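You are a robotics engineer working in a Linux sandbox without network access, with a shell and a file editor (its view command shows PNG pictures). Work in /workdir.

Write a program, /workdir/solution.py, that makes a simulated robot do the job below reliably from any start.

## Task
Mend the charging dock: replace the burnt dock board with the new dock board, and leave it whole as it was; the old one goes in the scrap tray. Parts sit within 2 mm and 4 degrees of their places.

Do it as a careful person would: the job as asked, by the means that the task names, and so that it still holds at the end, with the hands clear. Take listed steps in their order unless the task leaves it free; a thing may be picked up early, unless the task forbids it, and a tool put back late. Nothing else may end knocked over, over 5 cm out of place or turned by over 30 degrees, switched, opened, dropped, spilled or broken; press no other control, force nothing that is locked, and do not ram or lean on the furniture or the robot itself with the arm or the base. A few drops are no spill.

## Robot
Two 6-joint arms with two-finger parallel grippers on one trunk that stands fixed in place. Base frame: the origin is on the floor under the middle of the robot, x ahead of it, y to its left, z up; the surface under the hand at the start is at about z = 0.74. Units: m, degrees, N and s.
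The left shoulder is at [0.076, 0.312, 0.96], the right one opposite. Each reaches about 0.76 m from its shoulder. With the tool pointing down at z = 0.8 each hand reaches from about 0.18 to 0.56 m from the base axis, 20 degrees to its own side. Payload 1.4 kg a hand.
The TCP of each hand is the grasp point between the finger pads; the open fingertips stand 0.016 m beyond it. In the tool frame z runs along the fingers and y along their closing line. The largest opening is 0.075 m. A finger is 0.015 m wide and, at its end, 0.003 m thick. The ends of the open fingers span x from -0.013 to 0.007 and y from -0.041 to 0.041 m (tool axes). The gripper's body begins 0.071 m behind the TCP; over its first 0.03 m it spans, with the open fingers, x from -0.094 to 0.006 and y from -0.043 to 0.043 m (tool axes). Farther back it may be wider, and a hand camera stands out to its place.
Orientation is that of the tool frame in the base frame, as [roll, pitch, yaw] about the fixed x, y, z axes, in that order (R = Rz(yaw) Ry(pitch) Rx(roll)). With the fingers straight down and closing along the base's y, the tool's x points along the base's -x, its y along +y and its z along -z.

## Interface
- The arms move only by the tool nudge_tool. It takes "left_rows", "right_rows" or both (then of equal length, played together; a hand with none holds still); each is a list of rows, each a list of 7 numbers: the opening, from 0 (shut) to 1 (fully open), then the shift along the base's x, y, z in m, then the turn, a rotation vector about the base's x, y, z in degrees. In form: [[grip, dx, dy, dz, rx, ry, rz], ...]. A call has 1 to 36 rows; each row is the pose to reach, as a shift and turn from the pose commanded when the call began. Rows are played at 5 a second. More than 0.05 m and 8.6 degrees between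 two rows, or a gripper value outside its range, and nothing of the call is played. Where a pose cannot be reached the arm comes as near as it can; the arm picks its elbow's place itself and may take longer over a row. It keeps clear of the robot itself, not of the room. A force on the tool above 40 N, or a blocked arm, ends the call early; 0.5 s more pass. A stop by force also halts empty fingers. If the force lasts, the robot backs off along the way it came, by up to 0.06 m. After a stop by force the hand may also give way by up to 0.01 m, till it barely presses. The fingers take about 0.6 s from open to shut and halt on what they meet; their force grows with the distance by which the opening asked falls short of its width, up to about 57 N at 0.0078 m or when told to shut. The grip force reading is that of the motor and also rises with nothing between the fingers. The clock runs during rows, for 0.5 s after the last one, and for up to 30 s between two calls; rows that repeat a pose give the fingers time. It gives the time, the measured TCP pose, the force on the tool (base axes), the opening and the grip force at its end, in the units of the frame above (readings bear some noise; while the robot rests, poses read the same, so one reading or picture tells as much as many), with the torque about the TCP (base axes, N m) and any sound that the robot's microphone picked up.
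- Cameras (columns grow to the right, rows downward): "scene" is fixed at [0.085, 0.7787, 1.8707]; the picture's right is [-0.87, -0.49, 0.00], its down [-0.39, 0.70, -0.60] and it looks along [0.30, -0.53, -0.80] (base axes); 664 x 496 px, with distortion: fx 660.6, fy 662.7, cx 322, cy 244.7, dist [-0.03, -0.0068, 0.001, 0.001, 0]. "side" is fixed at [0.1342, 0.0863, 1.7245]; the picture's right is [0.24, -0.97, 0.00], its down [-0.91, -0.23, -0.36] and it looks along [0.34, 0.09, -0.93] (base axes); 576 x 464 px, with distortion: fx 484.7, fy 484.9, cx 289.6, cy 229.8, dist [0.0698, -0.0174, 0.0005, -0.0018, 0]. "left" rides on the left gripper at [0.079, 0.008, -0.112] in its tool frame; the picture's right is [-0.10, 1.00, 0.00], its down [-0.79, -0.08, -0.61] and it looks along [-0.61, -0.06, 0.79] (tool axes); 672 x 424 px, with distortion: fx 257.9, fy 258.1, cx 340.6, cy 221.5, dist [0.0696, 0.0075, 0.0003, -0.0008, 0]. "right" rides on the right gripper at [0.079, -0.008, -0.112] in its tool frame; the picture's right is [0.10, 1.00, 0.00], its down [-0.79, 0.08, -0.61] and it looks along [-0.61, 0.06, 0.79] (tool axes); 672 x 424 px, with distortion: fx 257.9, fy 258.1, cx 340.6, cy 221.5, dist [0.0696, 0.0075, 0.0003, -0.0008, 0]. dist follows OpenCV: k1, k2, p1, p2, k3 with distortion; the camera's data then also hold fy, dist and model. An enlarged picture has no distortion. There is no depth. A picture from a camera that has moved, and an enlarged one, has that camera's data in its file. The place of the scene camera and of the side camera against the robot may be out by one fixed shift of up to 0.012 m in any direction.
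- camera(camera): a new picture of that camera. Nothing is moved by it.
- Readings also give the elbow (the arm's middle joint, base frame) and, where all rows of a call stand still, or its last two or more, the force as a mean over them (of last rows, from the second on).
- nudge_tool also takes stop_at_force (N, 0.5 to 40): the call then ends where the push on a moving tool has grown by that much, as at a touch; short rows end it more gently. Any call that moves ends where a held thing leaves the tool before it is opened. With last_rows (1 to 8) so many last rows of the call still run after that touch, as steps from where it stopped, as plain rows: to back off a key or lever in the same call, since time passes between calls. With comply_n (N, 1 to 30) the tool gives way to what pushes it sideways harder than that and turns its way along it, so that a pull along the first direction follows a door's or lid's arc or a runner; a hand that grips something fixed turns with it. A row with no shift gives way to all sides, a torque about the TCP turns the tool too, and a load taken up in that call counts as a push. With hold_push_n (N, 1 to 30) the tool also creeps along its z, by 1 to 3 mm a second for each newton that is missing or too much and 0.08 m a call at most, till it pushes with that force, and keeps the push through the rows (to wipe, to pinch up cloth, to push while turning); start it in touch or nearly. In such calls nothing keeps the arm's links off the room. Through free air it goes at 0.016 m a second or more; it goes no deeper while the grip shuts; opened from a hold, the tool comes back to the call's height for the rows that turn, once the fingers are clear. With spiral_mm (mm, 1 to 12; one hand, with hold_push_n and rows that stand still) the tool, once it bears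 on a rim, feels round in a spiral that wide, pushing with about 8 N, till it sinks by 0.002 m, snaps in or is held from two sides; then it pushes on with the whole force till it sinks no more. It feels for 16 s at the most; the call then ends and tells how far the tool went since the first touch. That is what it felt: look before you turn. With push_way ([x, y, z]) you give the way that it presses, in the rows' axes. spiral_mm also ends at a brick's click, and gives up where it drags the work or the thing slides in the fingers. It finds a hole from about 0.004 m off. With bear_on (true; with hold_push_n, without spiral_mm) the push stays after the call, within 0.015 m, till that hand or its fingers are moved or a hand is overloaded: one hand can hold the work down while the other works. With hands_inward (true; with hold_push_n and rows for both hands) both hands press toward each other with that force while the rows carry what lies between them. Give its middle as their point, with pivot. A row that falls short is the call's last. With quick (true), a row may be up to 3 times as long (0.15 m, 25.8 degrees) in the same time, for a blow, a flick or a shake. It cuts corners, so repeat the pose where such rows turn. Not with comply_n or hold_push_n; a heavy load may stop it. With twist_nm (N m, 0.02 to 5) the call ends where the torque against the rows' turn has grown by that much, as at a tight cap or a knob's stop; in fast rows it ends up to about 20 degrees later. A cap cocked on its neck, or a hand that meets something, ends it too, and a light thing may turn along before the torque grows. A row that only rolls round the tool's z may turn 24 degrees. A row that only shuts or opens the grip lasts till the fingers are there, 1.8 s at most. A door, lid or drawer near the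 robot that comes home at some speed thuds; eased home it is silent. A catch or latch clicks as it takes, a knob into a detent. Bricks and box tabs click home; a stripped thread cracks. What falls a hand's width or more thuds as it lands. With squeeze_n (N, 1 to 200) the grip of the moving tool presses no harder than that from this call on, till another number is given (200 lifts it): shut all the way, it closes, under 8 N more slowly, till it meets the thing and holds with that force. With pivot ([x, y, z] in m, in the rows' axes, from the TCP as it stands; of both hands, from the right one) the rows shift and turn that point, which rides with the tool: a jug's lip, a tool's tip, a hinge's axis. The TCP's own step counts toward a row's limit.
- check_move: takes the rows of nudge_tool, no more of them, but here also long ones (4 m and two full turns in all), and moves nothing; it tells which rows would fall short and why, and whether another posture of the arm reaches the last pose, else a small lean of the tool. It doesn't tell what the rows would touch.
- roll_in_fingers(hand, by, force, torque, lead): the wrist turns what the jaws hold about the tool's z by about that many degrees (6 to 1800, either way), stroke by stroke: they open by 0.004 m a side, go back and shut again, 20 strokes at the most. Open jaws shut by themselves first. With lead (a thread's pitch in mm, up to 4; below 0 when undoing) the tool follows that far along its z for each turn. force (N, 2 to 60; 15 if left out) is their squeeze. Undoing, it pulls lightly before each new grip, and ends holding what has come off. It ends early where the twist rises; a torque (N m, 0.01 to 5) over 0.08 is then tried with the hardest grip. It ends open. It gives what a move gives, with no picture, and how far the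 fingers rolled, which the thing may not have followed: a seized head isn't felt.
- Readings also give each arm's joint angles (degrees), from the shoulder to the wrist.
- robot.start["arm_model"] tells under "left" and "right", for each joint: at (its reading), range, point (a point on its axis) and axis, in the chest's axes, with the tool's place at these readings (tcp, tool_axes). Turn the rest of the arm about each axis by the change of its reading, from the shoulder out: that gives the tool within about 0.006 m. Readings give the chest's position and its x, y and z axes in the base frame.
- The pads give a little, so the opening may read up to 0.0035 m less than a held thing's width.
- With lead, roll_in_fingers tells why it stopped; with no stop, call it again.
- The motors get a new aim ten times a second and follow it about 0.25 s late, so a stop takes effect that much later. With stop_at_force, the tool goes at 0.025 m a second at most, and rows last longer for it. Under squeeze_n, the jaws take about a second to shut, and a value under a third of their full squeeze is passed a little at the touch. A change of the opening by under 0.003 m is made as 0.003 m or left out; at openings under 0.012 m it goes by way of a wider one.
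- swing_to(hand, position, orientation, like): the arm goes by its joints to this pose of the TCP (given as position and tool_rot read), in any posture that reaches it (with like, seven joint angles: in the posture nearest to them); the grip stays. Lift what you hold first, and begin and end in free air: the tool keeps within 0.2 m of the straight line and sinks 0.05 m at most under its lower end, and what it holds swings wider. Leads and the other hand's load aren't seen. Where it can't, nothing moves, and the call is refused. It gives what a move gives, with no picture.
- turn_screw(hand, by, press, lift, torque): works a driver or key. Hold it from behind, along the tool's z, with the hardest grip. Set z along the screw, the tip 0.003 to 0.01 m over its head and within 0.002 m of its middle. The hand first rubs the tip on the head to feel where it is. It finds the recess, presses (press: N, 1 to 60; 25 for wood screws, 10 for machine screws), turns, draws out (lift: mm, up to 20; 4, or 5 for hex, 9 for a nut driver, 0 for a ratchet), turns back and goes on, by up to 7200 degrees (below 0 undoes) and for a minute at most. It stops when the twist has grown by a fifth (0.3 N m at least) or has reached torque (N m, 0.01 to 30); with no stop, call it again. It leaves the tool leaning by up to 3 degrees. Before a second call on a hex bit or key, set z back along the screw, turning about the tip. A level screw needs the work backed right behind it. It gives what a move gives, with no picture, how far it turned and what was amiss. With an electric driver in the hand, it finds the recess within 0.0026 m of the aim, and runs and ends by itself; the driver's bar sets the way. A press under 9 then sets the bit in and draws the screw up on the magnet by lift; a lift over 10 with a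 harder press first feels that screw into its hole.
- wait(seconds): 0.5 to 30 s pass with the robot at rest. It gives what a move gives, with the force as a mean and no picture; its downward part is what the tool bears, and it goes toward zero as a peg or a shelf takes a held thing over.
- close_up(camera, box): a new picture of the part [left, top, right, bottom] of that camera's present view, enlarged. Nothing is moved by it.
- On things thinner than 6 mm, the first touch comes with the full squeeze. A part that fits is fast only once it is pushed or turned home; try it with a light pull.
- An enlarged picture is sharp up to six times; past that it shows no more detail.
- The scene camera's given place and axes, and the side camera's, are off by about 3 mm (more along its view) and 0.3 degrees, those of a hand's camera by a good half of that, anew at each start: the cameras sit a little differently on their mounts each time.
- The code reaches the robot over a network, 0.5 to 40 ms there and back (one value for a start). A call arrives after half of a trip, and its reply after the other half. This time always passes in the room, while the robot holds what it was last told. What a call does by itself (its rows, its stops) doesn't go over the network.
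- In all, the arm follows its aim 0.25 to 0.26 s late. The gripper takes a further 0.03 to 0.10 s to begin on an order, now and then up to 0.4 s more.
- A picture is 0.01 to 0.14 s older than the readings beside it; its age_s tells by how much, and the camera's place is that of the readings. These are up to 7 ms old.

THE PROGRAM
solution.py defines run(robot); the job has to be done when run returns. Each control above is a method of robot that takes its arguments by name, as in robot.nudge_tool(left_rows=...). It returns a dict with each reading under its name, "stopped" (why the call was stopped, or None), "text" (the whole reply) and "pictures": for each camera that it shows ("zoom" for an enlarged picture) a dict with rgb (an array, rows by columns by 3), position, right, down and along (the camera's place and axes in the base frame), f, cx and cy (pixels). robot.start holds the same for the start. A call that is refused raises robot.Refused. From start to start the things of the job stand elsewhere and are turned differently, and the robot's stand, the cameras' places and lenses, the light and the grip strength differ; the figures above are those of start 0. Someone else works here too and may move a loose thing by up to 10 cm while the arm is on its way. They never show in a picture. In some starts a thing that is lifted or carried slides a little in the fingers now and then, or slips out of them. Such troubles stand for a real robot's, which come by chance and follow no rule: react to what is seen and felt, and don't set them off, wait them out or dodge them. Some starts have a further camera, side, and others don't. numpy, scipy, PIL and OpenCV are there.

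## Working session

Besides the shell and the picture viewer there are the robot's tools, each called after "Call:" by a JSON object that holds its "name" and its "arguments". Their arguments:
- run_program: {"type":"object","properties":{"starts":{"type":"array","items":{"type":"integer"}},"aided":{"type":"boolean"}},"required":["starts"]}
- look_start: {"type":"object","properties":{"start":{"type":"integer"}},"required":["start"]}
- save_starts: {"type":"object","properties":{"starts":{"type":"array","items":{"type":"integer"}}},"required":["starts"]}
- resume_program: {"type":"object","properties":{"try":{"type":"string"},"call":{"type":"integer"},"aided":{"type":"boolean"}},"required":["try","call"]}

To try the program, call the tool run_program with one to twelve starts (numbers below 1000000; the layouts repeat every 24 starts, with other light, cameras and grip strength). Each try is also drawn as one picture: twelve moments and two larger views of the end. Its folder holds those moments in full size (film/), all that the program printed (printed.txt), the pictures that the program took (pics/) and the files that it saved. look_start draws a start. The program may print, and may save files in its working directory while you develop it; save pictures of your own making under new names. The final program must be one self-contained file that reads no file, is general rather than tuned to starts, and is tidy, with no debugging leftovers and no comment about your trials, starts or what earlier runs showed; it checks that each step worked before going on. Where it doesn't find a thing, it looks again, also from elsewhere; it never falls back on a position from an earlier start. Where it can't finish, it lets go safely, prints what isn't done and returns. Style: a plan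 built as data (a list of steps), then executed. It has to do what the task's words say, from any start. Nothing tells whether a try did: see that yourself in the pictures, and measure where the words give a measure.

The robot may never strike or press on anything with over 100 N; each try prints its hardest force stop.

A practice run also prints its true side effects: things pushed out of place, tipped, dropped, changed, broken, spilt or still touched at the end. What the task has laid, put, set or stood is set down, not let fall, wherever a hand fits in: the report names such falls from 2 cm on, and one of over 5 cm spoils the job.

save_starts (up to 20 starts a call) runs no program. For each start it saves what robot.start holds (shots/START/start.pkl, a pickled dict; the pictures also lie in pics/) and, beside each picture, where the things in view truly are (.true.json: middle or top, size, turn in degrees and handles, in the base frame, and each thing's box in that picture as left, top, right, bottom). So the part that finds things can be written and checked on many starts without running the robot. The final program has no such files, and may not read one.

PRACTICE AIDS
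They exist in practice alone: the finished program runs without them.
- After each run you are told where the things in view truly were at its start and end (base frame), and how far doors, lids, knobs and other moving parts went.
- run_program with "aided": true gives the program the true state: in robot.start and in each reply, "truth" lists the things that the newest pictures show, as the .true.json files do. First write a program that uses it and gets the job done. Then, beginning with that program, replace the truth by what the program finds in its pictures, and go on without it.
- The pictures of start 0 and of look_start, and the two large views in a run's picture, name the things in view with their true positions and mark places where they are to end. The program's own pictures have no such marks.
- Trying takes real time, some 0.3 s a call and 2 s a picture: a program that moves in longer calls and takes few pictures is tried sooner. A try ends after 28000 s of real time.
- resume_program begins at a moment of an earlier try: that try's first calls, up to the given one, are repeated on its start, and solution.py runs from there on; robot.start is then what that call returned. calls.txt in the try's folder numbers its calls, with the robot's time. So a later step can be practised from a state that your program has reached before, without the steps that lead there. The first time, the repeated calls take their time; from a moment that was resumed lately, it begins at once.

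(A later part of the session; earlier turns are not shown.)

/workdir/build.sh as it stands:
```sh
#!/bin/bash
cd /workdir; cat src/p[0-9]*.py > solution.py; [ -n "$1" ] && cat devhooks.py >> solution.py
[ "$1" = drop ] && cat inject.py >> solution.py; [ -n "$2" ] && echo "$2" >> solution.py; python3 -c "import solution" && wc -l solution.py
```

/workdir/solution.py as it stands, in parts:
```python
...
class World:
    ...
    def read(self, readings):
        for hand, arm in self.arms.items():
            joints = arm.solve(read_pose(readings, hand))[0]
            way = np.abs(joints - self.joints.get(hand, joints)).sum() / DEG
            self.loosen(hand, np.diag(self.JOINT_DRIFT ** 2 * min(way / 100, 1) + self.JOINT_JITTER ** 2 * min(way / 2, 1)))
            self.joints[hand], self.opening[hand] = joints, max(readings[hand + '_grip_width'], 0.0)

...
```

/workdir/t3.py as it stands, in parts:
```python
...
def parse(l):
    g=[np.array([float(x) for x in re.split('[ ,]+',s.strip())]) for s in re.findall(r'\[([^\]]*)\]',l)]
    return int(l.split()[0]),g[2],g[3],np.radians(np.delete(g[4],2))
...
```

```bash
cd /workdir && cat src/p7_job.py
```

```text
# ---------------------------------------------------------------- the job

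WEIGHTS = {'base': 0.7, 'cover': 0.5, 'weight': 2.2, 'new board': 0.1, 'burnt board': 0.1}  # N

# For each part (mm): how far above its seat it begins to fit closely, how high it may seem when it is in,
# and how far beyond the seat it has to be held for the camera to see the base.
Fitting = namedtuple('Fitting', 'entry proud beyond')
FITTINGS = {'new board': Fitting(5, 3.0, 0), 'weight': Fitting(15, 4.5, 20), 'cover': Fitting(7, 3.8, 35)}
ATTEMPTS = 10
Step = namedtuple('Step', 'what action thing')


class Job(Rig):
    """The steps of the job. Each can be begun again from wherever a mishap has left things."""

    def __init__(self, robot):
        super().__init__(robot)
        for part in ('burnt board', 'weight', 'cover'):
            self.world.put(part, 'base', shift(z=SEATS[part]), spread((0.7, 0.7, 0.2), (0.3, 0.3, 1)))
        self.home, self.seated, self.taken = None, set(), dict.fromkeys(HANDS)

    # -------- holding

    def holder(self, name):
        return self.world.parent[name] if self.world.parent.get(name) in HANDS else None

    def is_gripping(self, hand):
        """Whether the fingers are shut on what they took, and not on something thinner that lay under it."""
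        return bool(self.taken[hand]) and self.world.opening[hand] > max(self.taken[hand].width - 0.015, 1.2 * MM)

    def drive(self, paths, push=None, step=0.02):
        super().drive(paths, push, step)
        for hand in paths:
            if self.world.within(hand) and not self.is_gripping(hand):
                raise Mishap(f'the {self.world.within(hand)[0]} has slipped out')

    def grasp(self, name, grip):
        """Bring the open fingers round a thing, looking on the way down, and shut them."""
        world, hand = self.world, grip.hand

        def tool(height):
            return world.at(name) @ grip.pose @ pose(p=height * grip.back)

        self.planner.failures[kind(name, grip)] += 1
        self.park(HANDS[hand == 'left'])
        self.fingers(hand, grip.opening)
        self.travel(hand, tool(RISE + 0.02))
        for seen, height in ((world.chain(name)[-1], RISE), (name, 0.018), (name, 0.0)):
            self.watch(hand, seen)
            self.settle(hand, tool(height), 1.5 * MM, 2)
        if not self.look(hand, name) and norm(between(world.at(hand), tool(0))[:3]) > 1.8 * MM:
            self.settle(hand, tool(0))
        self.taken[hand] = grip
        self.fingers(hand, 0.0, grip.squeeze)
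        if abs(world.opening[hand] - grip.width + 1 * MM) > 3 * MM:
            self.doubted.add(name)
            raise Mishap(f'the fingers have not got the {name}')
        if world.parent[name] == 'base':
            world.loosen('base', spread((0.7, 0.7, 0), (0, 0, 0.7)))
        if name == 'base' and self.home is None:
            self.home = world.at(name)
        world.hang(name, hand, spread(0.8, 1))
        self.planner.failures[kind(name, grip)] -= 1

    def open_fingers(self, hand):
        self.fingers(hand, self.taken[hand].opening)
        self.taken[hand] = None

    def lift(self, name):
        world, hand = self.world, self.holder(name)
        start = world.at(hand)
        self.load[hand] = sum(WEIGHTS[part] for part in world.within(name))
        for height in (0.01, 0.022, RISE):
            self.settle(hand, raised(start, height), 2 * MM, 2, 0.006)
        world.loosen(name, spread(1.5, 2))
        self.watch(hand, name)

    def release(self, name, parent):
        """Let go of a thing that is supported, and take the hand up from it."""
        world, hand = self.world, self.holder(name)
        self.load[hand] = 0.0
        self.bear({hand: 0})
        world.hang(name, parent, spread((0.8, 0.8, 1.5), 1.5))
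        back = self.taken[hand].back
        self.open_fingers(hand)
        self.settle(hand, world.at(hand) @ pose(p=RISE * back), 4 * MM, 2)

    def lower(self, name, goal, depth=4 * MM):
        """Take a held thing down till it is borne by what is under it, near this pose."""
        world, hand = self.world, self.holder(name)
        tool = goal @ inv(world.value[name])
        for extra in (0, 5 * MM, 10 * MM):
            aim = raised(tool, -depth - extra)
            self.drive({hand: self.line(hand, aim)}, {hand: 0}, 0.004)
            if world.at(hand)[2, 3] > aim[2, 3] + 2.2 * MM:
                return
        raise Mishap(f'nothing bears the {name}')

    def set_down(self, name, goal, parent=None):
        """Set a held thing on the table, or on the tray's floor; the goal is given in the parent's frame."""
        world, hand = self.world, self.holder(name)

        def tool(height):
            return raised(world.at(parent) @ goal @ inv(world.value[name]), height)

        self.travel(hand, tool(RISE if parent else 0.025))
        world.loosen(name, spread(2, 2.5))
        self.watch(hand, name, *[parent] * bool(parent))
        self.settle(hand, tool(6 * MM), 2 * MM, 2)
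        self.lower(name, world.at(parent) @ goal)
        self.release(name, parent)
        if tilt_of(goal) < DEG:
            world.lay(name, (world.at(parent) @ goal)[2, 3])
        if DEG < tilt_of(goal) < TOPPLING:
            self.doubted.add(name)
            self.park(hand)
        else:
            self.watch(hand, name)

    def is_seated(self, name):
        off = self.world.misfit(name)
        highest = apply(twist(off), model(name).corners * (1, 1, 0))[:, 2].max()
        return norm(off[:2]) < 2.5 * MM and abs(off[5]) < 4 * DEG and highest < FITTINGS[name].proud * MM

    def insert(self, name):
        """Line a held part up over its seat, lower it, and try again till it goes all the way down.

        The part hides the base, so each attempt begins a little beyond the seat, where the camera sees past it.
        """
        world, hand, entry = self.world, self.holder(name), FITTINGS[name].entry * MM + 0.003

        def tool(height, beyond=0.0):
            T = world.at('base') @ shift(z=SEATS[name] + height) @ inv(world.value[name])
            return pose(p=-beyond * unit(T[:3, 0] * (1, 1, 0))) @ T

        for _ in range(4):
            self.travel(hand, tool(RISE, FITTINGS[name].beyond * MM))
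            world.loosen(name, spread(2, 2.5))
            for height in (RISE - 0.004, entry + 0.008):
                self.watch(hand, name, 'base')
                self.settle(hand, tool(height), 1.5 * MM, 2)
            for check in range(4):
                world.loosen(name, spread(0.5, 0.5))
                self.watch(hand, name, 'base')
                off = world.misfit(name)
                if check and norm(off[:2]) < 0.7 * MM and norm(off[3:]) < 0.9 * DEG and abs(off[2] - entry) < 0.002 or check == 3:
                    break
                self.settle(hand, tool(entry), 0.6 * MM, 4)
            self.lower(name, world.at('base') @ shift(z=SEATS[name]))
            self.bear({hand: self.load[hand] + 2})
            world.loosen(name, spread(0.5, 1))
            self.watch(hand, name, 'base')
            if self.is_seated(name):
                self.release(name, 'base')
                self.watch(hand, name, also=['base'])
                return
            self.settle(hand, raised(world.at(hand), RISE - world.misfit(name)[2]), 2 * MM, 2)
            world.loosen('base', spread((1.5, 1.5, 0), (0, 0, 1.5)))
        self.seated.clear()
        raise Mishap(f'the {name} does not go into its seat')

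    def carry(self, name, goals, parent=None):
        """Take a thing to the best of the goals, with stops on the table to right it, or if no one grip will do.

        `goals` gives the poses, in the parent's frame, and their costs.
        """
        world = self.world
        for _ in range(6):
            self.make_sure(name, parent)
            if not self.holder(name):
                self.grasp(name, self.leg(name, goals, parent)[0])
            if not self.load[self.holder(name)]:
                self.lift(name)
            _, last, place = self.leg(name, goals, parent)
            if not last:
                self.set_down(name, place)
            elif parent == 'base':
                return self.insert(name)
            else:
                return self.set_down(name, inv(world.at(parent)) @ place, parent)
        raise Mishap(f'the {name} has not got to its place')

    def leg(self, name, goals, parent):
        """The grip for the next leg of a thing's way, whether that is the last one, and where it ends."""
        tipped = any(self.planner.tipping(name))
        (poses, prices), parent = (self.planner.righted(name), None) if tipped else (goals(), parent)
        if not np.isfinite(prices).any():
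            raise Mishap(f'there is no room for the {name}')
        try:
            grip, last, place = self.planner.leg(name, self.world.at(parent) @ poses, prices, parent)
        except Mishap:
            self.doubted.add(name)
            raise
        return grip, last and not tipped, place

    def make_sure(self, *names):
        """Look over the table; these things, and what they sit in, must be found."""
        needed = {thing for name in names if name for thing in (self.world.chain(name) if name in self.world.value else [name])}
        lost = set(self.survey(needed)) & needed
        if lost:
            raise Mishap(f"the {' and the '.join(sorted(lost))} cannot be found")

    def weigh(self, hand):
        """What hangs on the hand (N). Rising and then sinking a little cancels the joints' friction."""
        start, forces = self.world.at(hand), []
        for height in (0.012, 0.007):
            self.drive({hand: self.line(hand, raised(start, height))}, {hand: 0}, 0.004)
            forces.append(self.note(self.robot.wait(seconds=1.5))[hand + '_wrist_force'][2])
        return -np.mean(forces)

    # -------- steps

    def look_round(self, _):
        self.survey()
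        for hand in HANDS:
            self.park(hand)
            for opening in (0.03, 0.065):
                self.fingers(hand, opening)
                self.calibrate(hand)
        self.survey(ROUGH)
        self.make_sure('base', 'new board', 'tray')
        for name in ('base', 'new board'):
            self.inspect(name)

    def fetch(self, dock):
        self.make_sure(dock)
        places, costs = self.planner.work_places()
        if costs[0] < min(costs.min() + 4, np.inf) and not self.holder(dock):
            return
        self.carry(dock, lambda: (places[1:], costs[1:]))

    def hold_down(self, way):
        """Bring the helping hand's fingertips to bear on the plug."""
        world, helper = self.world, way.helper
        self.travel(helper, world.at('base') @ raised(way.path[0], 0.015))
        for goal in way.path[:-1]:
            self.watch(helper, 'base')
            self.settle(helper, world.at('base') @ goal, 1.5 * MM)
        for _ in range(3):
            self.watch(helper, 'base')
            self.settle(helper, world.at('base') @ way.path[-2], 1 * MM)
            for depth in (-4 * MM, 2.5 * MM):
                self.drive({helper: self.line(helper, world.at('base') @ shift(0, 1 * MM, -depth) @ way.path[-1])}, {helper: 0}, 0.004)
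            self.bear({helper: 4})
            self.watch(helper, 'base')
            x, y, z = (inv(world.at('base')) @ world.at(helper) - way.path[-1])[:3, 3] / MM
            if abs(x) < 5 and y > -2.5 and z > -6:
                return
            self.settle(helper, raised(world.at(helper), (6 - z) * MM), 2 * MM, 2)
        raise Mishap('the fingertips do not stay on the plug')

    def unlatch(self, cover):
        """Pull the cover off its catches while the other hand holds the rest of the dock down."""
        world = self.world
        if not self.latched:
            return
        self.make_sure('base')
        way = self.planner.best_pull(world.at('base'), self.planner.pull_estimates(world.at('base')[None])[0], 40)[1]
        if way is None or self.holder('base'):
            self.fetch('base')
            raise Mishap('the dock was out of the reach of both hands')
        hand, helper = way.grip.hand, way.helper
        self.park(hand)
        self.fingers(helper, 0.0)
        self.travel(helper, world.at('base') @ raised(way.path[0], 0.03))
        self.watch(helper, 'base')
        self.grasp(cover, way.grip._replace(pose=shift(z=-SEATS[cover]) @ way.grip.pose))
        world.hang(cover, 'base', spread(0, 0))
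        self.hold_down(way)
        start, self.heard = {name: world.at(name) for name in HANDS}, ''
        try:
            for force in np.arange(3, 32, 1.5):
                self.bear({hand: -force, helper: min(force + 2, 26)}, start)
                if 'pop' in self.heard or world.at(hand)[2, 3] > start[hand][2, 3] + 0.005 + 0.0002 * force:
                    break
        finally:
            self.latched = 'pop' not in self.heard
            self.bear({hand: 0, helper: 0}, start)
        world.put(cover, hand, inv(start[hand]) @ world.at(cover), spread(1.5, 2))
        world.loosen('base', spread((1.5, 1.5, 0), (0, 0, 1.5)))
        higher = max(world.at(helper)[2, 3] - start[helper][2, 3], 0) + 0.003
        for goal in way.path[-2::-1]:
            self.settle(helper, world.at('base') @ raised(goal, higher), 3 * MM, 2)
        self.park(helper)
        if self.latched and self.weigh(hand) > 1.8:
            self.lower(cover, world.at('base') @ shift(z=SEATS[cover]))
            self.release(cover, 'base')
            raise Mishap('the cover has not come off')
        self.latched = False

    def set_aside(self, name):
        def spots():
            poses, prices = self.planner.free_spots(name)
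            return poses, prices + remoteness(poses, self.world.at(name))

        self.carry(name, spots)

    def is_scrapped(self, name):
        P = apply(inv(self.world.at('tray')) @ self.world.at(name), model(name).hull)
        return (np.abs(P[:, :2]) < (0.064, 0.049)).all() and not self.holder(name)

    def scrap(self, name):
        self.make_sure(name, 'tray')
        if not self.is_scrapped(name):
            self.carry(name, lambda: (flat(0, 0, np.arange(24) * math.pi / 12, 4 * MM), np.zeros(24)), 'tray')
        if not self.is_scrapped(name):
            raise Mishap(f'the {name} does not lie in the tray')

    def seat(self, name):
        """Put a part into its seat. If there is doubt about those under it, the stack is built anew."""
        stack = list(FITTINGS)
        for part in stack[:stack.index(name) + 1]:
            if part not in self.seated:
                for upper in stack[:stack.index(part):-1]:
                    if self.world.parent[upper] or self.is_in_the_way(upper):
                        self.set_aside(upper)
                self.carry(part, lambda: (shift(z=SEATS[part])[None], np.zeros(1)), 'base')
                if not self.is_seated(part):
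                    raise Mishap(f'the {part} is not in its seat')
                self.seated.add(part)

    def latch(self, cover):
        """Press the cover home. If it is not heard to snap, lifting it a little tells whether the dock hangs on it."""
        world = self.world
        if self.latched:
            return
        self.seat(cover)
        self.make_sure('base')
        grip = self.planner.leg(cover, world.at(cover)[None], np.zeros(1), 'base')[0]
        hand = grip.hand
        self.grasp(cover, grip)
        start, self.heard = {hand: world.at(hand)}, ''
        for force in np.arange(4, 32, 2.5):
            self.bear({hand: force}, start)
            if 'snap' in self.heard:
                break
        self.bear({hand: 0}, start)
        self.latched = 'snap' in self.heard or self.weigh(hand) > 1.8
        if not self.latched:
            self.seated.clear()
            self.lift(cover)
            raise Mishap('the cover has not snapped home')
        self.lower(cover, world.at('base') @ shift(z=SEATS[cover]))
        self.release(cover, 'base')
        world.put(cover, 'base', shift(z=SEATS[cover]), spread(0.2, 0.2))
        world.loosen('base', spread((1.5, 1.5, 0), (0, 0, 1.5)))
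        self.watch(hand, 'base')

    def put_back(self, dock):
        def spots():
            x, y = self.home[:2, 3]
            poses, prices = self.planner.free_spots(dock, ((x - 0.04, x + 0.05), (y - 0.04, y + 0.05)), heading(self.home))
            return np.concatenate([poses, self.home[None]]), np.r_[0.2 * prices + 20 * remoteness(poses, self.home), 9]

        if self.home is not None:
            self.carry(dock, spots)

    def withdraw(self, _):
        for hand in HANDS:
            self.park(hand)

    # -------- after a mishap

    def free_hand(self, hand):
        """Take a hand up and out of the work; what it has lifted stays in it."""
        world = self.world
        for name in world.within(hand)[:1]:
            self.seated.discard(name)
            if self.is_gripping(hand):
                if self.load[hand]:
                    self.settle(hand, raised(world.at(hand), max(TABLE + 0.044 - world.at(name)[2, 3], 0.002)), 3 * MM, 2)
                return
            world.hang(name, None, spread(5, 5))
            self.doubted.add(name)
            self.load[hand] = 0.0
        if self.taken[hand]:
            self.open_fingers(hand)
        if world.at(hand)[2, 3] < TABLE + 0.13:
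            self.drive({hand: self.line(hand, raised(world.at(hand), 0.02) @ shift(z=-0.03))}, {hand: 0}, 0.008)
        self.park(hand)

    def is_in_the_way(self, name):
        world = self.world
        return (name in FITTINGS and world.parent[name] is None and world.knows('base')
                and model('base').distance(apply(inv(world.at('base')) @ world.at(name), model(name).cloud)).min() < 0.03)

    def recover(self, again):
        """Free the hands. After more mishaps in one step, also put aside what they hold and what lies close to the dock."""
        self.note(self.robot.wait(seconds=1))
        for hand in sorted(HANDS, key=self.is_gripping):
            self.free_hand(hand)
        self.make_sure(*self.doubted)
        if again:
            for name in sorted(self.world.things(), key=lambda thing: not self.holder(thing)):
                if self.holder(name) or self.is_in_the_way(name):
                    self.set_aside(name)
                    self.withdraw(None)

    def give_up(self):
        """Put down whatever is held, by touch if need be, and take the hands clear."""
        world = self.world
        with contextlib.suppress(Mishap, self.robot.Refused):
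            self.recover(True)
        for hand in HANDS:
            for name in world.within(hand)[:1]:
                with contextlib.suppress(Mishap, self.robot.Refused):
                    self.lower(name, raised(world.at(name), TABLE - world.at(name)[2, 3]))
                    self.release(name, None)
            with contextlib.suppress(Mishap, self.robot.Refused):
                self.free_hand(hand)

    def perform(self, step):
        """Do a step, again after each mishap; tell whether it got done."""
        for attempt in range(ATTEMPTS):
            try:
                if attempt:
                    self.recover(attempt % 3 == 0)
                step.action(self, step.thing)
                return True
            except (Mishap, self.robot.Refused, np.linalg.LinAlgError) as trouble:
                print(f'While trying to {step.what}: {trouble}')
        return False


PLAN = [
    Step('look over the table', Job.look_round, None),
    Step('bring the dock within reach of both hands', Job.fetch, 'base'),
    Step('pull the cover off', Job.unlatch, 'cover'),
    Step('set the cover aside', Job.set_aside, 'cover'),
    Step('set the weight aside', Job.set_aside, 'weight'),
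    Step('put the burnt board in the scrap tray', Job.scrap, 'burnt board'),
    Step('seat the new board', Job.seat, 'new board'),
    Step('seat the weight', Job.seat, 'weight'),
    Step('seat the cover', Job.seat, 'cover'),
    Step('press the cover home', Job.latch, 'cover'),
    Step('put the dock back where it stood', Job.put_back, 'base'),
    Step('take the hands clear', Job.withdraw, None),
]


def run(robot):
    job = Job(robot)
    for i, step in enumerate(PLAN):
        if not job.perform(step):
            job.give_up()
            print('Not done: ' + '; '.join(step.what for step in PLAN[i:]) + '.')
            return
    print('The dock is mended, and the burnt board lies in the scrap tray.')
```

```bash
cd /workdir && ./build.sh && python3 - <<'E'
import ast,collections,re
src=open('solution.py').read()
t=ast.parse(src)
loads=collections.Counter()
for n in ast.walk(t):
    if isinstance(n,ast.Name) and isinstance(n.ctx,ast.Load): loads[n.id]+=1
    if isinstance(n,ast.Attribute) and isinstance(n.ctx,ast.Load): loads[n.attr]+=1
for n in ast.walk(t):
    if isinstance(n,(ast.FunctionDef,ast.ClassDef)) and not loads[n.name] and not n.name.startswith('__'): print('unused def',n.name)
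    if isinstance(n,ast.Attribute) and isinstance(n.ctx,ast.Store) and not loads[n.attr]: print('unused attr',n.attr,n.lineno)
for n in t.body:
    if isinstance(n,ast.Assign):
        for x in ast.walk(n):
            if isinstance(x,ast.Name) and isinstance(x.ctx,ast.Store) and not loads[x.id]: print('unused global',x.id)
    if isinstance(n,(ast.Import,ast.ImportFrom)):
        for a in n.names:
            if not loads[(a.asname or a.name).split('.')[0]]: print('unused import',a.name)
for f in ast.walk(t):
    if isinstance(f,ast.FunctionDef):
        L={x.id for x in ast.walk(f) if isinstance(x,ast.Name) and isinstance(x.ctx,ast.Load)}
        S={x.id for x in ast.walk(f) if isinstance(x,ast.Name) and isinstance(x.ctx,ast.Store)}|{a.arg for a in f.args.args}
        for v in S-L-{'_','self'}: print('unused local',f.name,v,f.lineno)
ls=[len(l) for l in src.splitlines()]
print([ (k,sum(l>k for l in ls)) for k in (100,110,120,130,140,150)])
E
ls runs | tail -5; ls runs/$(ls runs | tail -1)
```

```text
2089 solution.py
unused def run
[(100, 215), (110, 126), (120, 72), (130, 18), (140, 1), (150, 0)]
033_start67
033_start68
033_start69
033_start72
033_start76
calls.txt
f002_leaflet.jpg
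f003_tray.jpg
f004_rest.jpg
f005_stamp.jpg
f006_base.jpg
f007_newboard.jpg
f014_base.jpg
f015_newboard.jpg
f018_base.jpg
f019_base.jpg
f020_base.jpg
f021_base.jpg
f022_base.jpg
f023_base.jpg
f024_base.jpg
f026_base.jpg
f027_base.jpg
f028_cover.jpg
f029_cover.jpg
f030_cover.jpg
f031_base.jpg
f032_base.jpg
f033_base.jpg
f034_base.jpg
f035_base.jpg
f036_base.jpg
f038_cover.jpg
f039_cover.jpg
f040_cover.jpg
f042_base.jpg
f043_weight.jpg
f044_weight.jpg
f045_weight.jpg
f046_weight.jpg
f047_weight.jpg
f048_weight.jpg
f051_base.jpg
f052_burntboard.jpg
f053_burntboard.jpg
f054_burntboard.jpg
f055_burntboard.jpg
f056_burntboard.jpg
f056_tray.jpg
f057_burntboard.jpg
f059_newboard.jpg
f060_newboard.jpg
f061_newboard.jpg
f062_newboard.jpg
f063_newboard.jpg
f064_base.jpg
f064_newboard.jpg
f065_base.jpg
f065_newboard.jpg
f066_base.jpg
f066_newboard.jpg
f067_base.jpg
f067_newboard.jpg
f068_base.jpg
f068_newboard.jpg
f069_base.jpg
f069_newboard.jpg
f071_weight.jpg
f072_weight.jpg
f073_weight.jpg
f074_weight.jpg
f075_weight.jpg
f076_base.jpg
f076_weight.jpg
f077_base.jpg
f077_weight.jpg
f078_base.jpg
f078_weight.jpg
f079_base.jpg
f079_weight.jpg
f080_base.jpg
f080_weight.jpg
f081_base.jpg
f081_weight.jpg
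f083_cover.jpg
f084_cover.jpg
f085_cover.jpg
f086_cover.jpg
f087_cover.jpg
f088_base.jpg
f088_cover.jpg
f089_base.jpg
f089_cover.jpg
f090_base.jpg
f090_cover.jpg
f091_base.jpg
f091_cover.jpg
f092_base.jpg
f092_cover.jpg
f093_base.jpg
f093_cover.jpg
f094_base.jpg
f094_cover.jpg
f095_base.jpg
f095_cover.jpg
f096_base.jpg
f096_cover.jpg
f097_base.jpg
f097_cover.jpg
f098_base.jpg
f098_cover.jpg
f100_base.jpg
f101_cover.jpg
f102_cover.jpg
f103_cover.jpg
f104_base.jpg
f106_base.jpg
f107_base.jpg
f108_base.jpg
f109_base.jpg
f110_base.jpg
f111_base.jpg
f112_base.jpg
film
film.png
fits.pkl
pics
printed.txt
solution.py
```

```bash
cd /workdir && cat devhooks.py | head -150; cat noside.py; cat sm.py
```

```text
# ================= development hooks (not part of the final program)
import time, pickle, traceback, os
np.set_printoptions(precision=1, suppress=True, linewidth=220)
_N = {'dock base': ('base', 10.15), 'dock cover': ('cover', 30.85), 'steel weight': ('weight', 4), 'new dock board': ('new board', 14.3),
      'burnt dock board': ('burnt board', 14.3), 'scrap tray': ('tray', 14), 'board rest': ('rest', 7), 'rubber stamp': ('stamp', 39), 'leaflet': ('leaflet', 133)}
_S = dict(calls=0, pics=0, truth={}, pic=None, job=None, t0=time.time(), n=0, log=[])
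class _Rec:
    def __init__(s, r): s.r = r; s.start = r.start; s.Refused = r.Refused
    def __getattr__(s, n):
        def f(**k):
            out = getattr(s.r, n)(**k); _S['calls'] += 1
            if out.get('pictures'):
                _S['pics'] += 1; _S['truth'] = {_N[t['name']][0]: t for t in out.get('truth') or [] if t['name'] in _N}; _S['rgb'] = list(out['pictures'].values())[0]['rgb']
            x = [l for l in out.get('text', '').split('\n') if 'heard' in l or 'reach' in l]
            if x or out.get('stopped'): print('   !!', _S['calls'], n, out.get('stopped'), x)
            return out
        return f
def _wrap(cls, name, show):
    old = getattr(cls, name)
    def new(self, *a, **k):
        out = old(self, *a, **k); show(self, out, *a, **k); return out
    setattr(cls, name, new)
def _P(T): return f'({T[0,3]*1000:.0f},{T[1,3]*1000:.0f},{(T[2,3]-TABLE)*1000:.1f} y{heading(T)/DEG:.1f} t{tilt_of(T)/DEG:.1f})'
_U = np.array([1e3] * 3 + [1 / DEG] * 3)
_loc = locate
def locate(picture, figure, guess, cov):
    fit = _loc(picture, figure, guess, cov); _S['last'] = (picture, figure, guess, cov, fit); return fit
_acc = Rig.accept
def _accept(self, camera, name, fit):
    picture, figure, guess, cov, _ = _S['last']; guess, cov = self.world.expect(camera + ' camera', name); held = [o for o in self.world.things() if model(o) not in [m for m, _ in figure.members + figure.screens]]
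    good = _acc(self, camera, name, fit); t = _S['truth'].get(name); e = ''
    if t:
        h = [v[1] for v in _N.values() if v[0] == name][0]; T = self.world.at(name)
        e = f"err {(apply(T, np.array([[0, 0, h * MM]]))[0] - t['centre']) * 1000} {wrap(heading(T) - t['yaw'] * DEG) / DEG:.1f} tt{t.get('tilt', 0)}"
    m = self.world.misfit(name) * _U if name in SEATS and self.world.knows('base') and norm(self.world.misfit(name)[:3]) < .05 else ''
    print(f"  see#{_S['pics']} c{_S['calls']} {camera} {name} {'ok' if good else 'NO'} q{fit.quality:.2f} s{fit.share:.2f} c{fit.colour:.2f} inn {between(guess, fit.pose) * _U} sd {np.sqrt(np.diag(cov)) * _U} {_P(self.world.at(name))} {e} {m}")
    im = _S['rgb'][:, :, ::-1].copy(); im[picture.mask > 0] = im[picture.mask > 0] * .75
    for T, c in ((guess, (0, 0, 255)), (fit.pose, (0, 255, 0) if good else (0, 255, 255))):
        for p in picture.project(apply(T, figure.edges(eye_of(T))[0])): cv2.circle(im, tuple(int(v) for v in np.clip(p + .5, -9, 9999)), 0 if c[2] and not c[1] else 1, c, -1)
    cv2.putText(im, f"{_S['pics']} {camera} {name} q{fit.quality:.2f}", (4, 18), 0, .6, (255, 255, 255), 2)
    cv2.imwrite(f"f{_S['pics']:03d}_{name.replace(' ', '')}.jpg", im, [1, 80])
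    ok, jpg = cv2.imencode('.png', _S['rgb'])
    _S['log'].append(dict(pic=_S['pics'], camera=camera, name=name, png=jpg, mask=np.packbits(picture.mask), f=picture.f, centre=picture.centre, table=picture.table, guess=guess, cov=cov, fit=fit.pose, good=good, q=fit.quality,
        members=[(n, inv(self.world.at(name)) @ self.world.at(n)) for n in self.world.within(name) if n not in held], screens=[(n, inv(self.world.at(name)) @ self.world.at(n)) for n in self.world.things() if n not in self.world.within(name) + held], truth=_S['truth']))
    return good
Rig.accept = _accept
_wrap(Rig, 'settle', lambda s, o, hand, goal, *a, **k: print(f"  settle c{_S['calls']} {hand} {_P(s.world.at(hand))[:-6]} err {(s.world.at(hand)[:3, 3] - goal[:3, 3]) * 1000} {norm(between(goal, s.world.at(hand))[3:]) / DEG:.1f} F{s.readings[hand + '_wrist_force']}"))
_wrap(Rig, 'travel', lambda s, o, hand, goal: print(f"  travel c{_S['calls']} {hand} {_P(s.world.at(hand))} err {(s.world.at(hand)[:3, 3] - goal[:3, 3]) * 1000}"))
_wrap(Rig, 'bear', lambda s, o, pushes, *a: print(f"  bear c{_S['calls']}", *[f"{h} {f} F{s.readings[h + '_wrist_force']} {s.world.at(h)[:3, 3] * 1000} w{s.world.opening[h] * 1000:.1f}" for h, f in pushes.items()]))
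_wrap(Rig, 'fingers', lambda s, o, hand, *a: print(f"  fingers c{_S['calls']} {hand} {a} -> {s.world.opening[hand] * 1000:.1f} {s.readings[hand + '_grasp_force']}N"))
_wrap(Rig, 'find', lambda s, o, name, p, bar: print(f"  find {name} {o} in {list(p)} bar {bar} t{time.time() - _S['t0']:.0f}"))
_wrap(Rig, 'examine', lambda s, o, camera, name, g: print(f"  examine #{_S['pics']} {camera} {name} n{len(g)} at {_P(g[0])} t{time.time() - _S['t0']:.0f}", *[f"merit {x.merit:.2f} q{x.fit.quality:.2f} s{x.fit.share:.2f} c{x.fit.colour:.2f} {_P(s.world.at(camera + ' camera') @ x.fit.pose)}" for x in o]))
_wrap(Rig, 'calibrate', lambda s, o, hand: print(f"  mount {hand} {s.world.value[hand + ' camera'][:3, 3] * 1000} sd {np.sqrt(np.diag(s.world.expect(hand, hand + ' camera')[1])) * _U}"))
_wrap(Job, 'lower', lambda s, o, name, goal, *a: print(f"  lower c{_S['calls']} {name} {between(goal, s.world.at(name)) * _U} F{s.readings[s.holder(name) + '_wrist_force']}"))
_wrap(Planner, 'leg', lambda s, o, name, *a: print(f"  leg {name} {o[0].hand} tilt {o[0].tilt} w{o[0].width * 1000:.0f} goal {o[1]} {_P(o[2])} t{time.time() - _S['t0']:.0f}"))
_drive = Rig.drive
def _drive2(self, paths, *a, **k):
    try: _drive(self, paths, *a, **k)
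    except Mishap:
        for h in paths: print(f"  drive failed c{_S['calls']} {h} {_P(self.world.at(h))} F{self.readings[h + '_wrist_force']} q {self.world.joints[h] / DEG} lead {self.lead[h] / DEG} w{self.world.opening[h] * 1000:.1f}")
        raise
Rig.drive = _drive2
_perf = Job.perform
def _perform(self, step):
    print('STEP', step.what, f"c{_S['calls']} t{time.time() - _S['t0']:.0f}"); return _perf(self, step)
Job.perform = _perform
_run = run
def run(robot):
    try: _run(_Rec(robot))
    except Exception: traceback.print_exc(file=__import__('sys').stdout)
    print('calls', _S['calls'], 'pics', _S['pics'], 'time', round(time.time() - _S['t0']), 'cpu', round(time.process_time()))
    pickle.dump(_S['log'], open('fits.pkl', 'wb'))
_run0 = run
def run(robot):
    robot.start['pictures'].pop('side', None); _run0(robot)
import sys,re,glob
for d in sorted(glob.glob(f'/workdir/runs/{sys.argv[1]}*/')):
    print('=====',d)
    for l in open(d+'printed.txt'):
        if re.search(r'STEP|DROP|TRUTH|examine|While|!!|WEIGH|TIP| NO |False|leg |lower |Traceback|Error|Not done|mended|^calls',l):
            l=re.sub(r' sd \[[^\]]*\]','',l); l=re.sub(r'\s+',' ',l).replace('[ ','[').replace(' ]',']')
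            if len(sys.argv)>2 and re.search(r'STEP|leg |lower ',l): continue
            print(l[:170])
```

```bash
cd /workdir && for s in 66 67 68 69 72 76; do echo == $s; grep -E "tray|leaflet|While|stamp|rest " runs/033_start$s/printed.txt | sed -E 's/ sd \[[^]]*\]//; s/ +/ /g' | cut -c1-150 | head -36; done
```

```text
== 66
 examine #2 scene leaflet n1 at (822,85,0.0 y-79.4 t0.0) t3
 find leaflet False in ['scene'] bar 0.9 t3
 find tray False in ['scene'] bar 0.9 t3
 examine #3 scene rest n1 at (552,317,-0.0 y-86.5 t0.0) t4 merit 1.20 q0.76 s0.96 c0.88 (560,312,-13.0 y-86.2 t0.2)
 see#3 c3 scene rest ok q0.76 s0.96 c0.88 inn [ 5.2 8. -12.9 0.1 0.1 0.3] (556,315,-0.0 y-86.2 t0.0) err [ 0.7 -5.2 -0. ] -0.2 tt0 
 find rest True in ['scene'] bar 0.9 t5
 examine #4 scene stamp n2 at (378,92,-0.0 y-79.8 t0.1) t7 merit 0.91 q0.55 s1.00 c0.73 (377,93,-3.6 y-85.5 t0.1)
 see#4 c4 scene stamp ok q0.55 s1.00 c0.73 inn [-0.8 -1.4 -3.6 -0.1 0.1 -5.8] (376,93,-0.0 y-85.4 t0.0) err [ 1.5 -6.6 -0. ] 0.6 tt0 
 find stamp True in ['scene'] bar 0.9 t7
 examine #12 scene leaflet n1 at (836,82,0.1 y-81.4 t0.1) t37
 examine #13 scene leaflet n1 at (681,232,0.0 y-44.3 t0.0) t38
 find leaflet False in ['scene'] bar 0.9 t38
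 find tray False in ['scene'] bar 0.9 t38
 examine #16 scene leaflet n1 at (836,82,0.1 y-81.4 t0.1) t41
 examine #17 scene leaflet n1 at (681,232,0.0 y-44.3 t0.0) t43
 find leaflet False in ['left', 'right', 'scene'] bar 0.9 t43
 examine #18 right tray n1 at (556,-173,0.0 y-38.8 t0.0) t44
 find tray False in ['left', 'right', 'scene'] bar 0.9 t44
 examine #22 scene leaflet n1 at (836,82,0.1 y-81.4 t0.1) t49
 examine #23 scene leaflet n1 at (681,232,0.0 y-44.3 t0.0) t50
 find leaflet False in ['scene', 'left', 'right'] bar 0.85 t50
 examine #24 right tray n1 at (556,-175,0.0 y-36.5 t0.0) t52
 find tray False in ['scene', 'left', 'right'] bar 0.85 t52
 examine #28 scene leaflet n1 at (839,95,0.0 y-78.4 t0.0) t59
 examine #29 scene leaflet n1 at (688,260,-0.0 y-35.3 t0.0) t60
 find leaflet False in ['scene', 'left', 'right'] bar 0.8 t60
 examine #30 right tray n2 at (563,-180,-0.0 y-97.5 t0.1) t65 merit 1.24 q0.89 s0.77 c0.68 (570,-175,-8.7 y-92.5 t2.4)
 see#30 c38 right tray ok q0.89 s0.77 c0.68 inn [-5.7 5.8 -8.7 -2.3 -0.8 4.9] (573,-178,-0.0 y-93.6 t0.1) err [-1.8 -8.2 -0. ] -0.6 tt0 
 find tray True in ['scene', 'left', 'right'] bar 0.8 t65
 examine #34 right leaflet n1 at (862,51,-0.0 y-112.8 t0.0) t72
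 examine #35 left leaflet n1 at (856,-69,-0.0 y-57.1 t0.1) t74
 examine #36 left leaflet n1 at (1028,-223,0.0 y-50.5 t0.0) t76
 examine #37 right leaflet n1 at (711,234,-0.0 y-74.0 t0.0) t77
 find leaflet False in ['scene', 'left', 'right'] bar 0.7 t77
 examine #41 scene leaflet n1 at (807,84,-0.1 y-86.0 t0.1) t85
 examine #42 scene leaflet n1 at (969,10,0.0 y-104.8 t0.0) t86
== 67
 examine #2 scene leaflet n1 at (787,75,0.0 y-63.6 t0.1) t2 merit 0.56 q0.27 s0.97 c0.57 (752,33,-13.8 y-83.8 t0.7)
 see#2 c2 scene leaflet ok q0.27 s0.97 c0.57 inn [ 22.7 -50.5 -13.8 -0.2 0.7 -20.2] (776,57,-0.0 y-80.2 t0.1) err [41.7 21.4 -0. ] 8.8 tt0 
 find leaflet True in ['scene'] bar 0.9 t2
 find tray False in ['scene'] bar 0.9 t3
 examine #3 scene rest n1 at (460,238,0.0 y-49.8 t0.1) t4 merit 1.08 q0.68 s1.00 c0.81 (463,236,-7.7 y-49.2 t0.6)
 see#3 c3 scene rest ok q0.68 s1.00 c0.81 inn [ 4. 0.9 -7.7 0.2 -0.5 0.6] (459,239,0.0 y-49.2 t0.1) err [19.4 12.4 0. ] 0.8 tt0 
 find rest True in ['scene'] bar 0.9 t4
 examine #4 scene stamp n2 at (352,8,-0.0 y100.8 t0.1) t6 merit 0.95 q0.57 s1.00 c0.77 (348,7,-2.5 y95.1 t0.1)
 see#4 c4 scene stamp ok q0.57 s1.00 c0.77 inn [ 0.3 4.2 -2.4 0.1 -0. -5.7] (348,8,-0.0 y95.3 t0.1) err [23.5 8.4 -0. ] -178.7 tt0 
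 find stamp True in ['scene'] bar 0.9 t6
 examine #12 scene leaflet n1 at (814,87,0.0 y-64.6 t0.0) t35 merit 0.41 q0.09 s0.93 c0.64 (812,80,-2.7 y-67.9 t0.2)
 see#12 c18 scene leaflet ok q0.09 s0.93 c0.64 inn [ 5.9 -4.4 -2.7 0. -0.2 -3.2] (811,83,-0.0 y-67.4 t0.0) 
 find leaflet True in ['scene'] bar 0.9 t35
 find tray False in ['scene'] bar 0.9 t35
 examine #15 right tray n1 at (566,-254,-0.1 y-2.3 t0.0) t38
 examine #16 left tray n1 at (567,-319,0.0 y-0.8 t0.0) t40 merit 1.04 q0.76 s0.56 c0.56 (571,-317,1.3 y-0.3 t1.7)
 see#16 c22 left tray ok q0.76 s0.56 c0.56 inn [ 4.5 1.8 1.3 0.7 -1.6 0.5] (566,-319,0.0 y-0.1 t0.0) err [ 41.2 -49. 0. ] 92.9 tt0 
 find tray True in ['left', 'right', 'scene'] bar 0.9 t40
 examine #46 scene leaflet n1 at (844,92,-0.0 y-57.2 t0.0) t258 merit 0.38 q0.10 s0.69 c0.56 (844,92,0.5 y-58.1 t0.1)
 see#46 c118 scene leaflet ok q0.10 s0.69 c0.56 inn [-0.2 -0. 0.5 -0. -0.1 -1. ] (844,92,-0.0 y-58.0 t0.0) 
 find leaflet True in ['scene'] bar 0.9 t258
 examine #47 scene tray n2 at (571,-274,-0.0 y-0.1 t0.1) t260
 find tray False in ['scene'] bar 0.9 t260
STEP put the burnt board in the scrap tray c154 t318
 see#66 c182 right tray NO q0.45 s0.67 c0.47 inn [-26.3 15.4 0.2 0. 1.2 -2.9] (560,-316,0.0 y-1.6 t0.1) err [ 35.1 -46.4 0. ] 91.4 tt0 
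While trying to put the burnt board in the scrap tray: the tray is not seen where it should be
 find tray False in ['scene'] bar 0.9 t371
 find tray False in ['left', 'right', 'scene'] bar 0.9 t406
 find tray False in ['scene', 'left', 'right'] bar 0.85 t410
 examine #80 left tray n2 at (515,-268,-0.1 y86.6 t0.0) t417 merit 1.19 q0.77 s0.98 c0.88 (520,-280,-8.7 y85.4 t0.7)
 see#80 c201 left tray ok q0.77 s0.98 c0.88 inn [-11.6 -6. -8.6 0. -0.7 -1.2] (519,-278,-0.1 y85.4 t0.0) err [-6.1 -8.4 -0.1] 178.4 tt0 
 find tray True in ['scene', 'left', 'right'] bar 0.8 t417
 see#83 c205 right tray ok q0.90 s0.76 c0.66 inn [ 0.2 2.9 -0.6 -0.4 0.4 0.6] (517,-278,-0.1 y85.6 t0.0) err [-8.1 -8. -0.1] 178.6 tt0 
While trying to seat the weight: the weight is not seen where it should be
The dock is mended, and the burnt board lies in the scrap tray.
== 68
 examine #2 scene leaflet n1 at (739,67,-0.0 y-96.6 t0.1) t3 merit 0.92 q0.60 s0.94 c0.64 (744,72,6.1 y-101.1 t0.3)
 see#2 c2 scene leaflet ok q0.60 s0.94 c0.64 inn [-5.2 4.8 6.2 -0.4 0.2 -4.5] (742,69,-0.0 y-101.0 t0.1) 
 find leaflet True in ['scene'] bar 0.9 t3
 examine #3 scene tray n1 at (512,-113,0.0 y-90.9 t0.0) t4
 examine #4 scene tray n1 at (491,-49,-0.0 y137.6 t0.0) t5
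 find tray False in ['scene'] bar 0.9 t5
 examine #5 scene rest n2 at (504,364,0.0 y-175.3 t0.0) t7 merit 0.64 q0.29 s0.87 c0.69 (503,365,0.6 y-176.2 t0.2)
 see#5 c5 scene rest ok q0.29 s0.87 c0.69 inn [ 1.7 -1.4 0.6 -0.1 -0. -0.9] (503,365,0.0 y-176.1 t0.0) err [-1.7 -5.2 0. ] -90.1 tt0 
 find rest True in ['scene'] bar 0.9 t7
 examine #6 scene stamp n1 at (317,153,0.0 y95.2 t0.1) t9 merit 0.88 q0.54 s0.77 c0.67 (315,152,-1.1 y94.1 t0.2)
 see#6 c6 scene stamp ok q0.54 s0.77 c0.67 inn [-0.4 2.3 -1.1 -0. 0.1 -1.1] (315,153,-0.0 y94.1 t0.1) err [-9.7 3. -0. ] -179.9 tt0 
 find stamp True in ['scene'] bar 0.9 t9
 examine #14 scene tray n1 at (514,-78,-0.0 y89.9 t0.0) t40
 examine #15 scene tray n1 at (530,-125,0.0 y-142.6 t0.0) t41
 find tray False in ['scene'] bar 0.9 t41
 examine #18 scene tray n1 at (514,-78,-0.0 y89.9 t0.0) t44
 examine #19 right tray n1 at (532,-147,0.1 y74.4 t0.1) t45
 examine #20 scene tray n1 at (530,-125,0.0 y-142.6 t0.0) t46
 find tray False in ['left', 'right', 'scene'] bar 0.9 t46
 examine #24 scene tray n1 at (513,-77,-0.0 y89.7 t0.1) t50
 examine #25 right tray n1 at (532,-149,0.0 y73.4 t0.1) t51
 examine #26 scene tray n1 at (529,-123,-0.0 y-141.4 t0.0) t53
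 find tray False in ['scene', 'left', 'right'] bar 0.85 t53
 examine #30 right tray n2 at (527,-117,0.0 y94.5 t0.1) t59 merit 1.29 q0.86 s0.83 c0.85 (531,-113,-2.1 y87.5 t0.9)
 see#30 c38 right tray ok q0.86 s0.83 c0.85 inn [ 4.1 -4.2 -2.2 -0.9 0.2 -7. ] (526,-115,0.0 y87.7 t0.1) err [1.1 5.3 0. ] -179.3 tt0 
 find tray True in ['scene', 'left', 'right'] bar 0.8 t59
STEP put the burnt board in the scrap tray c158 t307
 see#82 c203 right tray ok q0.86 s0.74 c0.71 inn [-5.6 3.9 0.1 0.1 -0.2 -0.7] (527,-120,0.0 y87.0 t0.1) err [ 1.7 -0.4 0. ] 180.0 tt0 
 examine #123 scene leaflet n1 at (810,90,0.0 y-68.9 t0.1) t562 merit 0.41 q0.10 s0.94 c0.64 (823,90,-2.2 y-65.0 t0.2)
 see#123 c331 scene leaflet ok q0.10 s0.94 c0.64 inn [ 4.4 12.3 -2.3 0.2 0.1 3.9] (818,92,0.0 y-65.7 t0.1) err [64.4 43.5 0. ] 35.3 tt0 
 find leaflet True in ['scene'] bar 0.9 t562
The dock is mended, and the burnt board lies in the scrap tray.
== 69
 examine #2 scene leaflet n1 at (825,-55,-0.1 y-93.7 t0.1) t4 merit 0.88 q0.51 s0.78 c0.73 (832,-50,7.9 y-94.8 t0.3)
 see#2 c2 scene leaflet ok q0.51 s0.78 c0.73 inn [-6.2 6.3 7.9 -0.3 -0.2 -1.1] (829,-53,-0.0 y-94.8 t0.1) 
 find leaflet True in ['scene'] bar 0.9 t4
 examine #3 scene tray n2 at (584,-338,-0.0 y174.1 t0.0) t7 merit 1.30 q0.87 s1.00 c0.86 (566,-315,3.4 y-93.0 t0.2)
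 see#3 c3 scene tray ok q0.87 s1.00 c0.86 inn [16.8 -1.1 3.4 -0.2 0. -1.4] (567,-310,0.1 y-93.0 t0.0) err [-8.3 10.3 0.1] 0.0 tt0 
 find tray True in ['scene'] bar 0.9 t7
 examine #4 scene rest n1 at (548,172,0.0 y-87.0 t0.0) t9 merit 1.25 q0.77 s1.00 c0.96 (549,166,-13.9 y-86.0 t0.4)
 see#4 c4 scene rest ok q0.77 s1.00 c0.96 inn [ 5.7 1.3 -13.9 -0.2 -0.3 1. ] (547,173,0.0 y-86.1 t0.0) err [-7.5 3. 0. ] -0.1 tt0 
 find rest True in ['scene'] bar 0.9 t9
 examine #5 scene stamp n1 at (369,-51,0.0 y-88.8 t0.0) t11 merit 0.97 q0.59 s1.00 c0.74 (369,-48,-1.6 y-85.6 t0.1)
 see#5 c5 scene stamp ok q0.59 s1.00 c0.74 inn [-3. 0.3 -1.6 0.1 0. 3.2] (369,-48,0.0 y-85.7 t0.0) err [-5.6 2.1 0. ] 0.3 tt0 
 find stamp True in ['scene'] bar 0.9 t11
STEP put the burnt board in the scrap tray c141 t280
 see#64 c188 right tray ok q0.84 s0.76 c0.78 inn [-2.6 7.9 1.3 0.9 -0.5 0.8] (569,-313,0.1 y-92.7 t0.0) err [-6. 6.7 0.1] 0.3 tt0 
The dock is mended, and the burnt board lies in the scrap tray.
== 72
 examine #2 scene leaflet n1 at (790,58,-0.0 y-98.3 t0.1) t3 merit 0.94 q0.62 s0.81 c0.64 (805,53,-1.3 y-97.8 t0.8)
 see#2 c2 scene leaflet ok q0.62 s0.81 c0.64 inn [ 2.4 15.2 -1.3 -0.8 0.1 0.5] (797,56,-0.0 y-97.9 t0.1) 
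 find leaflet True in ['scene'] bar 0.9 t3
 examine #3 scene tray n2 at (521,-144,0.0 y90.0 t0.1) t4
 find tray False in ['scene'] bar 0.9 t4
 examine #4 scene rest n1 at (551,59,-0.0 y129.9 t0.0) t6
 find rest False in ['scene'] bar 0.9 t6
 examine #5 scene stamp n2 at (323,95,-0.1 y96.1 t0.1) t7 merit 1.13 q0.70 s1.00 c0.86 (322,95,-5.8 y94.3 t0.1)
 see#5 c5 scene stamp ok q0.70 s1.00 c0.86 inn [-0.5 1.4 -5.7 -0. -0.1 -1.8] (321,97,-0.1 y94.3 t0.1) err [-3.6 -3.1 -0.1] -179.7 tt0 
 find stamp True in ['scene'] bar 0.9 t7
 find tray False in ['scene'] bar 0.9 t35
 find rest False in ['scene'] bar 0.9 t36
 examine #15 right tray n2 at (531,-189,0.0 y88.3 t0.1) t39 merit 1.09 q0.75 s0.62 c0.70 (534,-180,-3.4 y88.1 t1.6)
 see#15 c21 right tray ok q0.75 s0.62 c0.70 inn [ 8.9 -2.7 -3.5 -0.2 1.6 -0.2] (534,-183,0.0 y86.4 t0.0) err [ 9.4 -13.4 0. ] 179.4 tt0 
 find tray True in ['left', 'right', 'scene'] bar 0.9 t39
 find rest False in ['left', 'right', 'scene'] bar 0.9 t40
 find rest False in ['scene', 'left', 'right'] bar 0.85 t43
 examine #22 left rest n1 at (500,314,0.0 y-83.5 t0.1) t50 merit 1.26 q0.78 s1.00 c0.95 (501,315,-5.2 y-84.5 t1.4)
 see#22 c30 left rest ok q0.78 s1.00 c0.95 inn [-1.2 1.8 -5.2 -0.2 -1.4 -1. ] (501,318,0.0 y-84.9 t0.1) err [-4.2 -1.9 0. ] 1.1 tt0 
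 find rest True in ['scene', 'left', 'right'] bar 0.8 t50
 examine #48 scene leaflet n1 at (788,66,0.0 y-98.5 t0.0) t243
 examine #49 scene leaflet n1 at (978,-115,-0.0 y-122.3 t0.0) t244
 find leaflet False in ['scene'] bar 0.9 t244
STEP put the burnt board in the scrap tray c156 t305
 see#76 c207 right tray ok q0.89 s0.70 c0.71 inn [ 6.9 14.2 -2.1 0. 0.4 -0.8] (527,-176,0.0 y86.7 t0.0) err [ 1.7 -6.4 0. ] 179.7 tt0 
 examine #106 scene leaflet n1 at (788,69,-0.0 y-98.5 t0.1) t531
 examine #107 scene leaflet n1 at (1008,-130,0.0 y-116.2 t0.0) t532
 find leaflet False in ['scene'] bar 0.9 t532
 examine #121 scene leaflet n1 at (825,72,0.0 y-77.5 t0.0) t587
 examine #122 scene leaflet n1 at (1007,-132,-0.0 y-116.5 t0.0) t588
 find leaflet False in ['scene'] bar 0.9 t588
 examine #129 scene leaflet n1 at (833,73,-0.0 y-72.7 t0.0) t626
 examine #130 scene leaflet n1 at (1004,-129,-0.0 y-118.4 t0.0) t627
 find leaflet False in ['scene'] bar 0.9 t627
The dock is mended, and the burnt board lies in the scrap tray.
== 76
 examine #2 scene leaflet n1 at (786,269,-0.0 y-92.5 t0.1) t4 merit 0.89 q0.55 s0.77 c0.69 (793,277,5.0 y-93.8 t0.5)
 see#2 c2 scene leaflet ok q0.55 s0.77 c0.69 inn [-8.5 6.5 5. -0.4 0.2 -1.3] (790,273,-0.0 y-93.9 t0.1) 
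 find leaflet True in ['scene'] bar 0.9 t4
 examine #3 scene tray n2 at (523,-121,-0.0 y87.3 t0.1) t7 merit 1.25 q0.81 s1.00 c0.87 (521,-118,-1.2 y87.1 t0.4)
 see#3 c3 scene tray ok q0.81 s1.00 c0.87 inn [ 2.9 1.1 -1.2 -0. -0.4 -0.2] (522,-119,-0.0 y87.2 t0.1) err [-3.3 0.8 -0. ] -179.8 tt0 
 find tray True in ['scene'] bar 0.9 t7
 examine #4 scene rest n2 at (503,364,0.0 y93.9 t0.0) t9 merit 1.20 q0.74 s0.92 c0.91 (505,362,-12.9 y94.0 t0.2)
 see#4 c4 scene rest ok q0.74 s0.92 c0.91 inn [ -2.4 -2.1 -12.9 0.1 0.1 0.1] (502,366,0.0 y94.0 t0.0) err [-2.8 -4.1 0. ] -180.0 tt0 
 find rest True in ['scene'] bar 0.9 t9
 examine #5 scene stamp n2 at (325,141,-0.0 y-85.7 t0.1) t11 merit 0.90 q0.47 s1.00 c0.87 (323,144,0.2 y94.5 t0.2)
 see#5 c5 scene stamp ok q0.47 s1.00 c0.87 inn [-5.2 3.3 0.2 0. -0.1 2.8] (323,146,0.0 y94.0 t0.0) err [-1.6 -4.4 0. ] -180.0 tt0 
 find stamp True in ['scene'] bar 0.9 t11
STEP put the burnt board in the scrap tray c142 t295
 see#56 c165 right tray ok q0.91 s0.82 c0.75 inn [ 5.7 -2. -0.8 -0.5 0.2 1.1] (524,-119,-0.0 y87.5 t0.1) err [-0.9 0.9 -0. ] -179.5 tt0 
The dock is mended, and the burnt board lies in the scrap tray.
```

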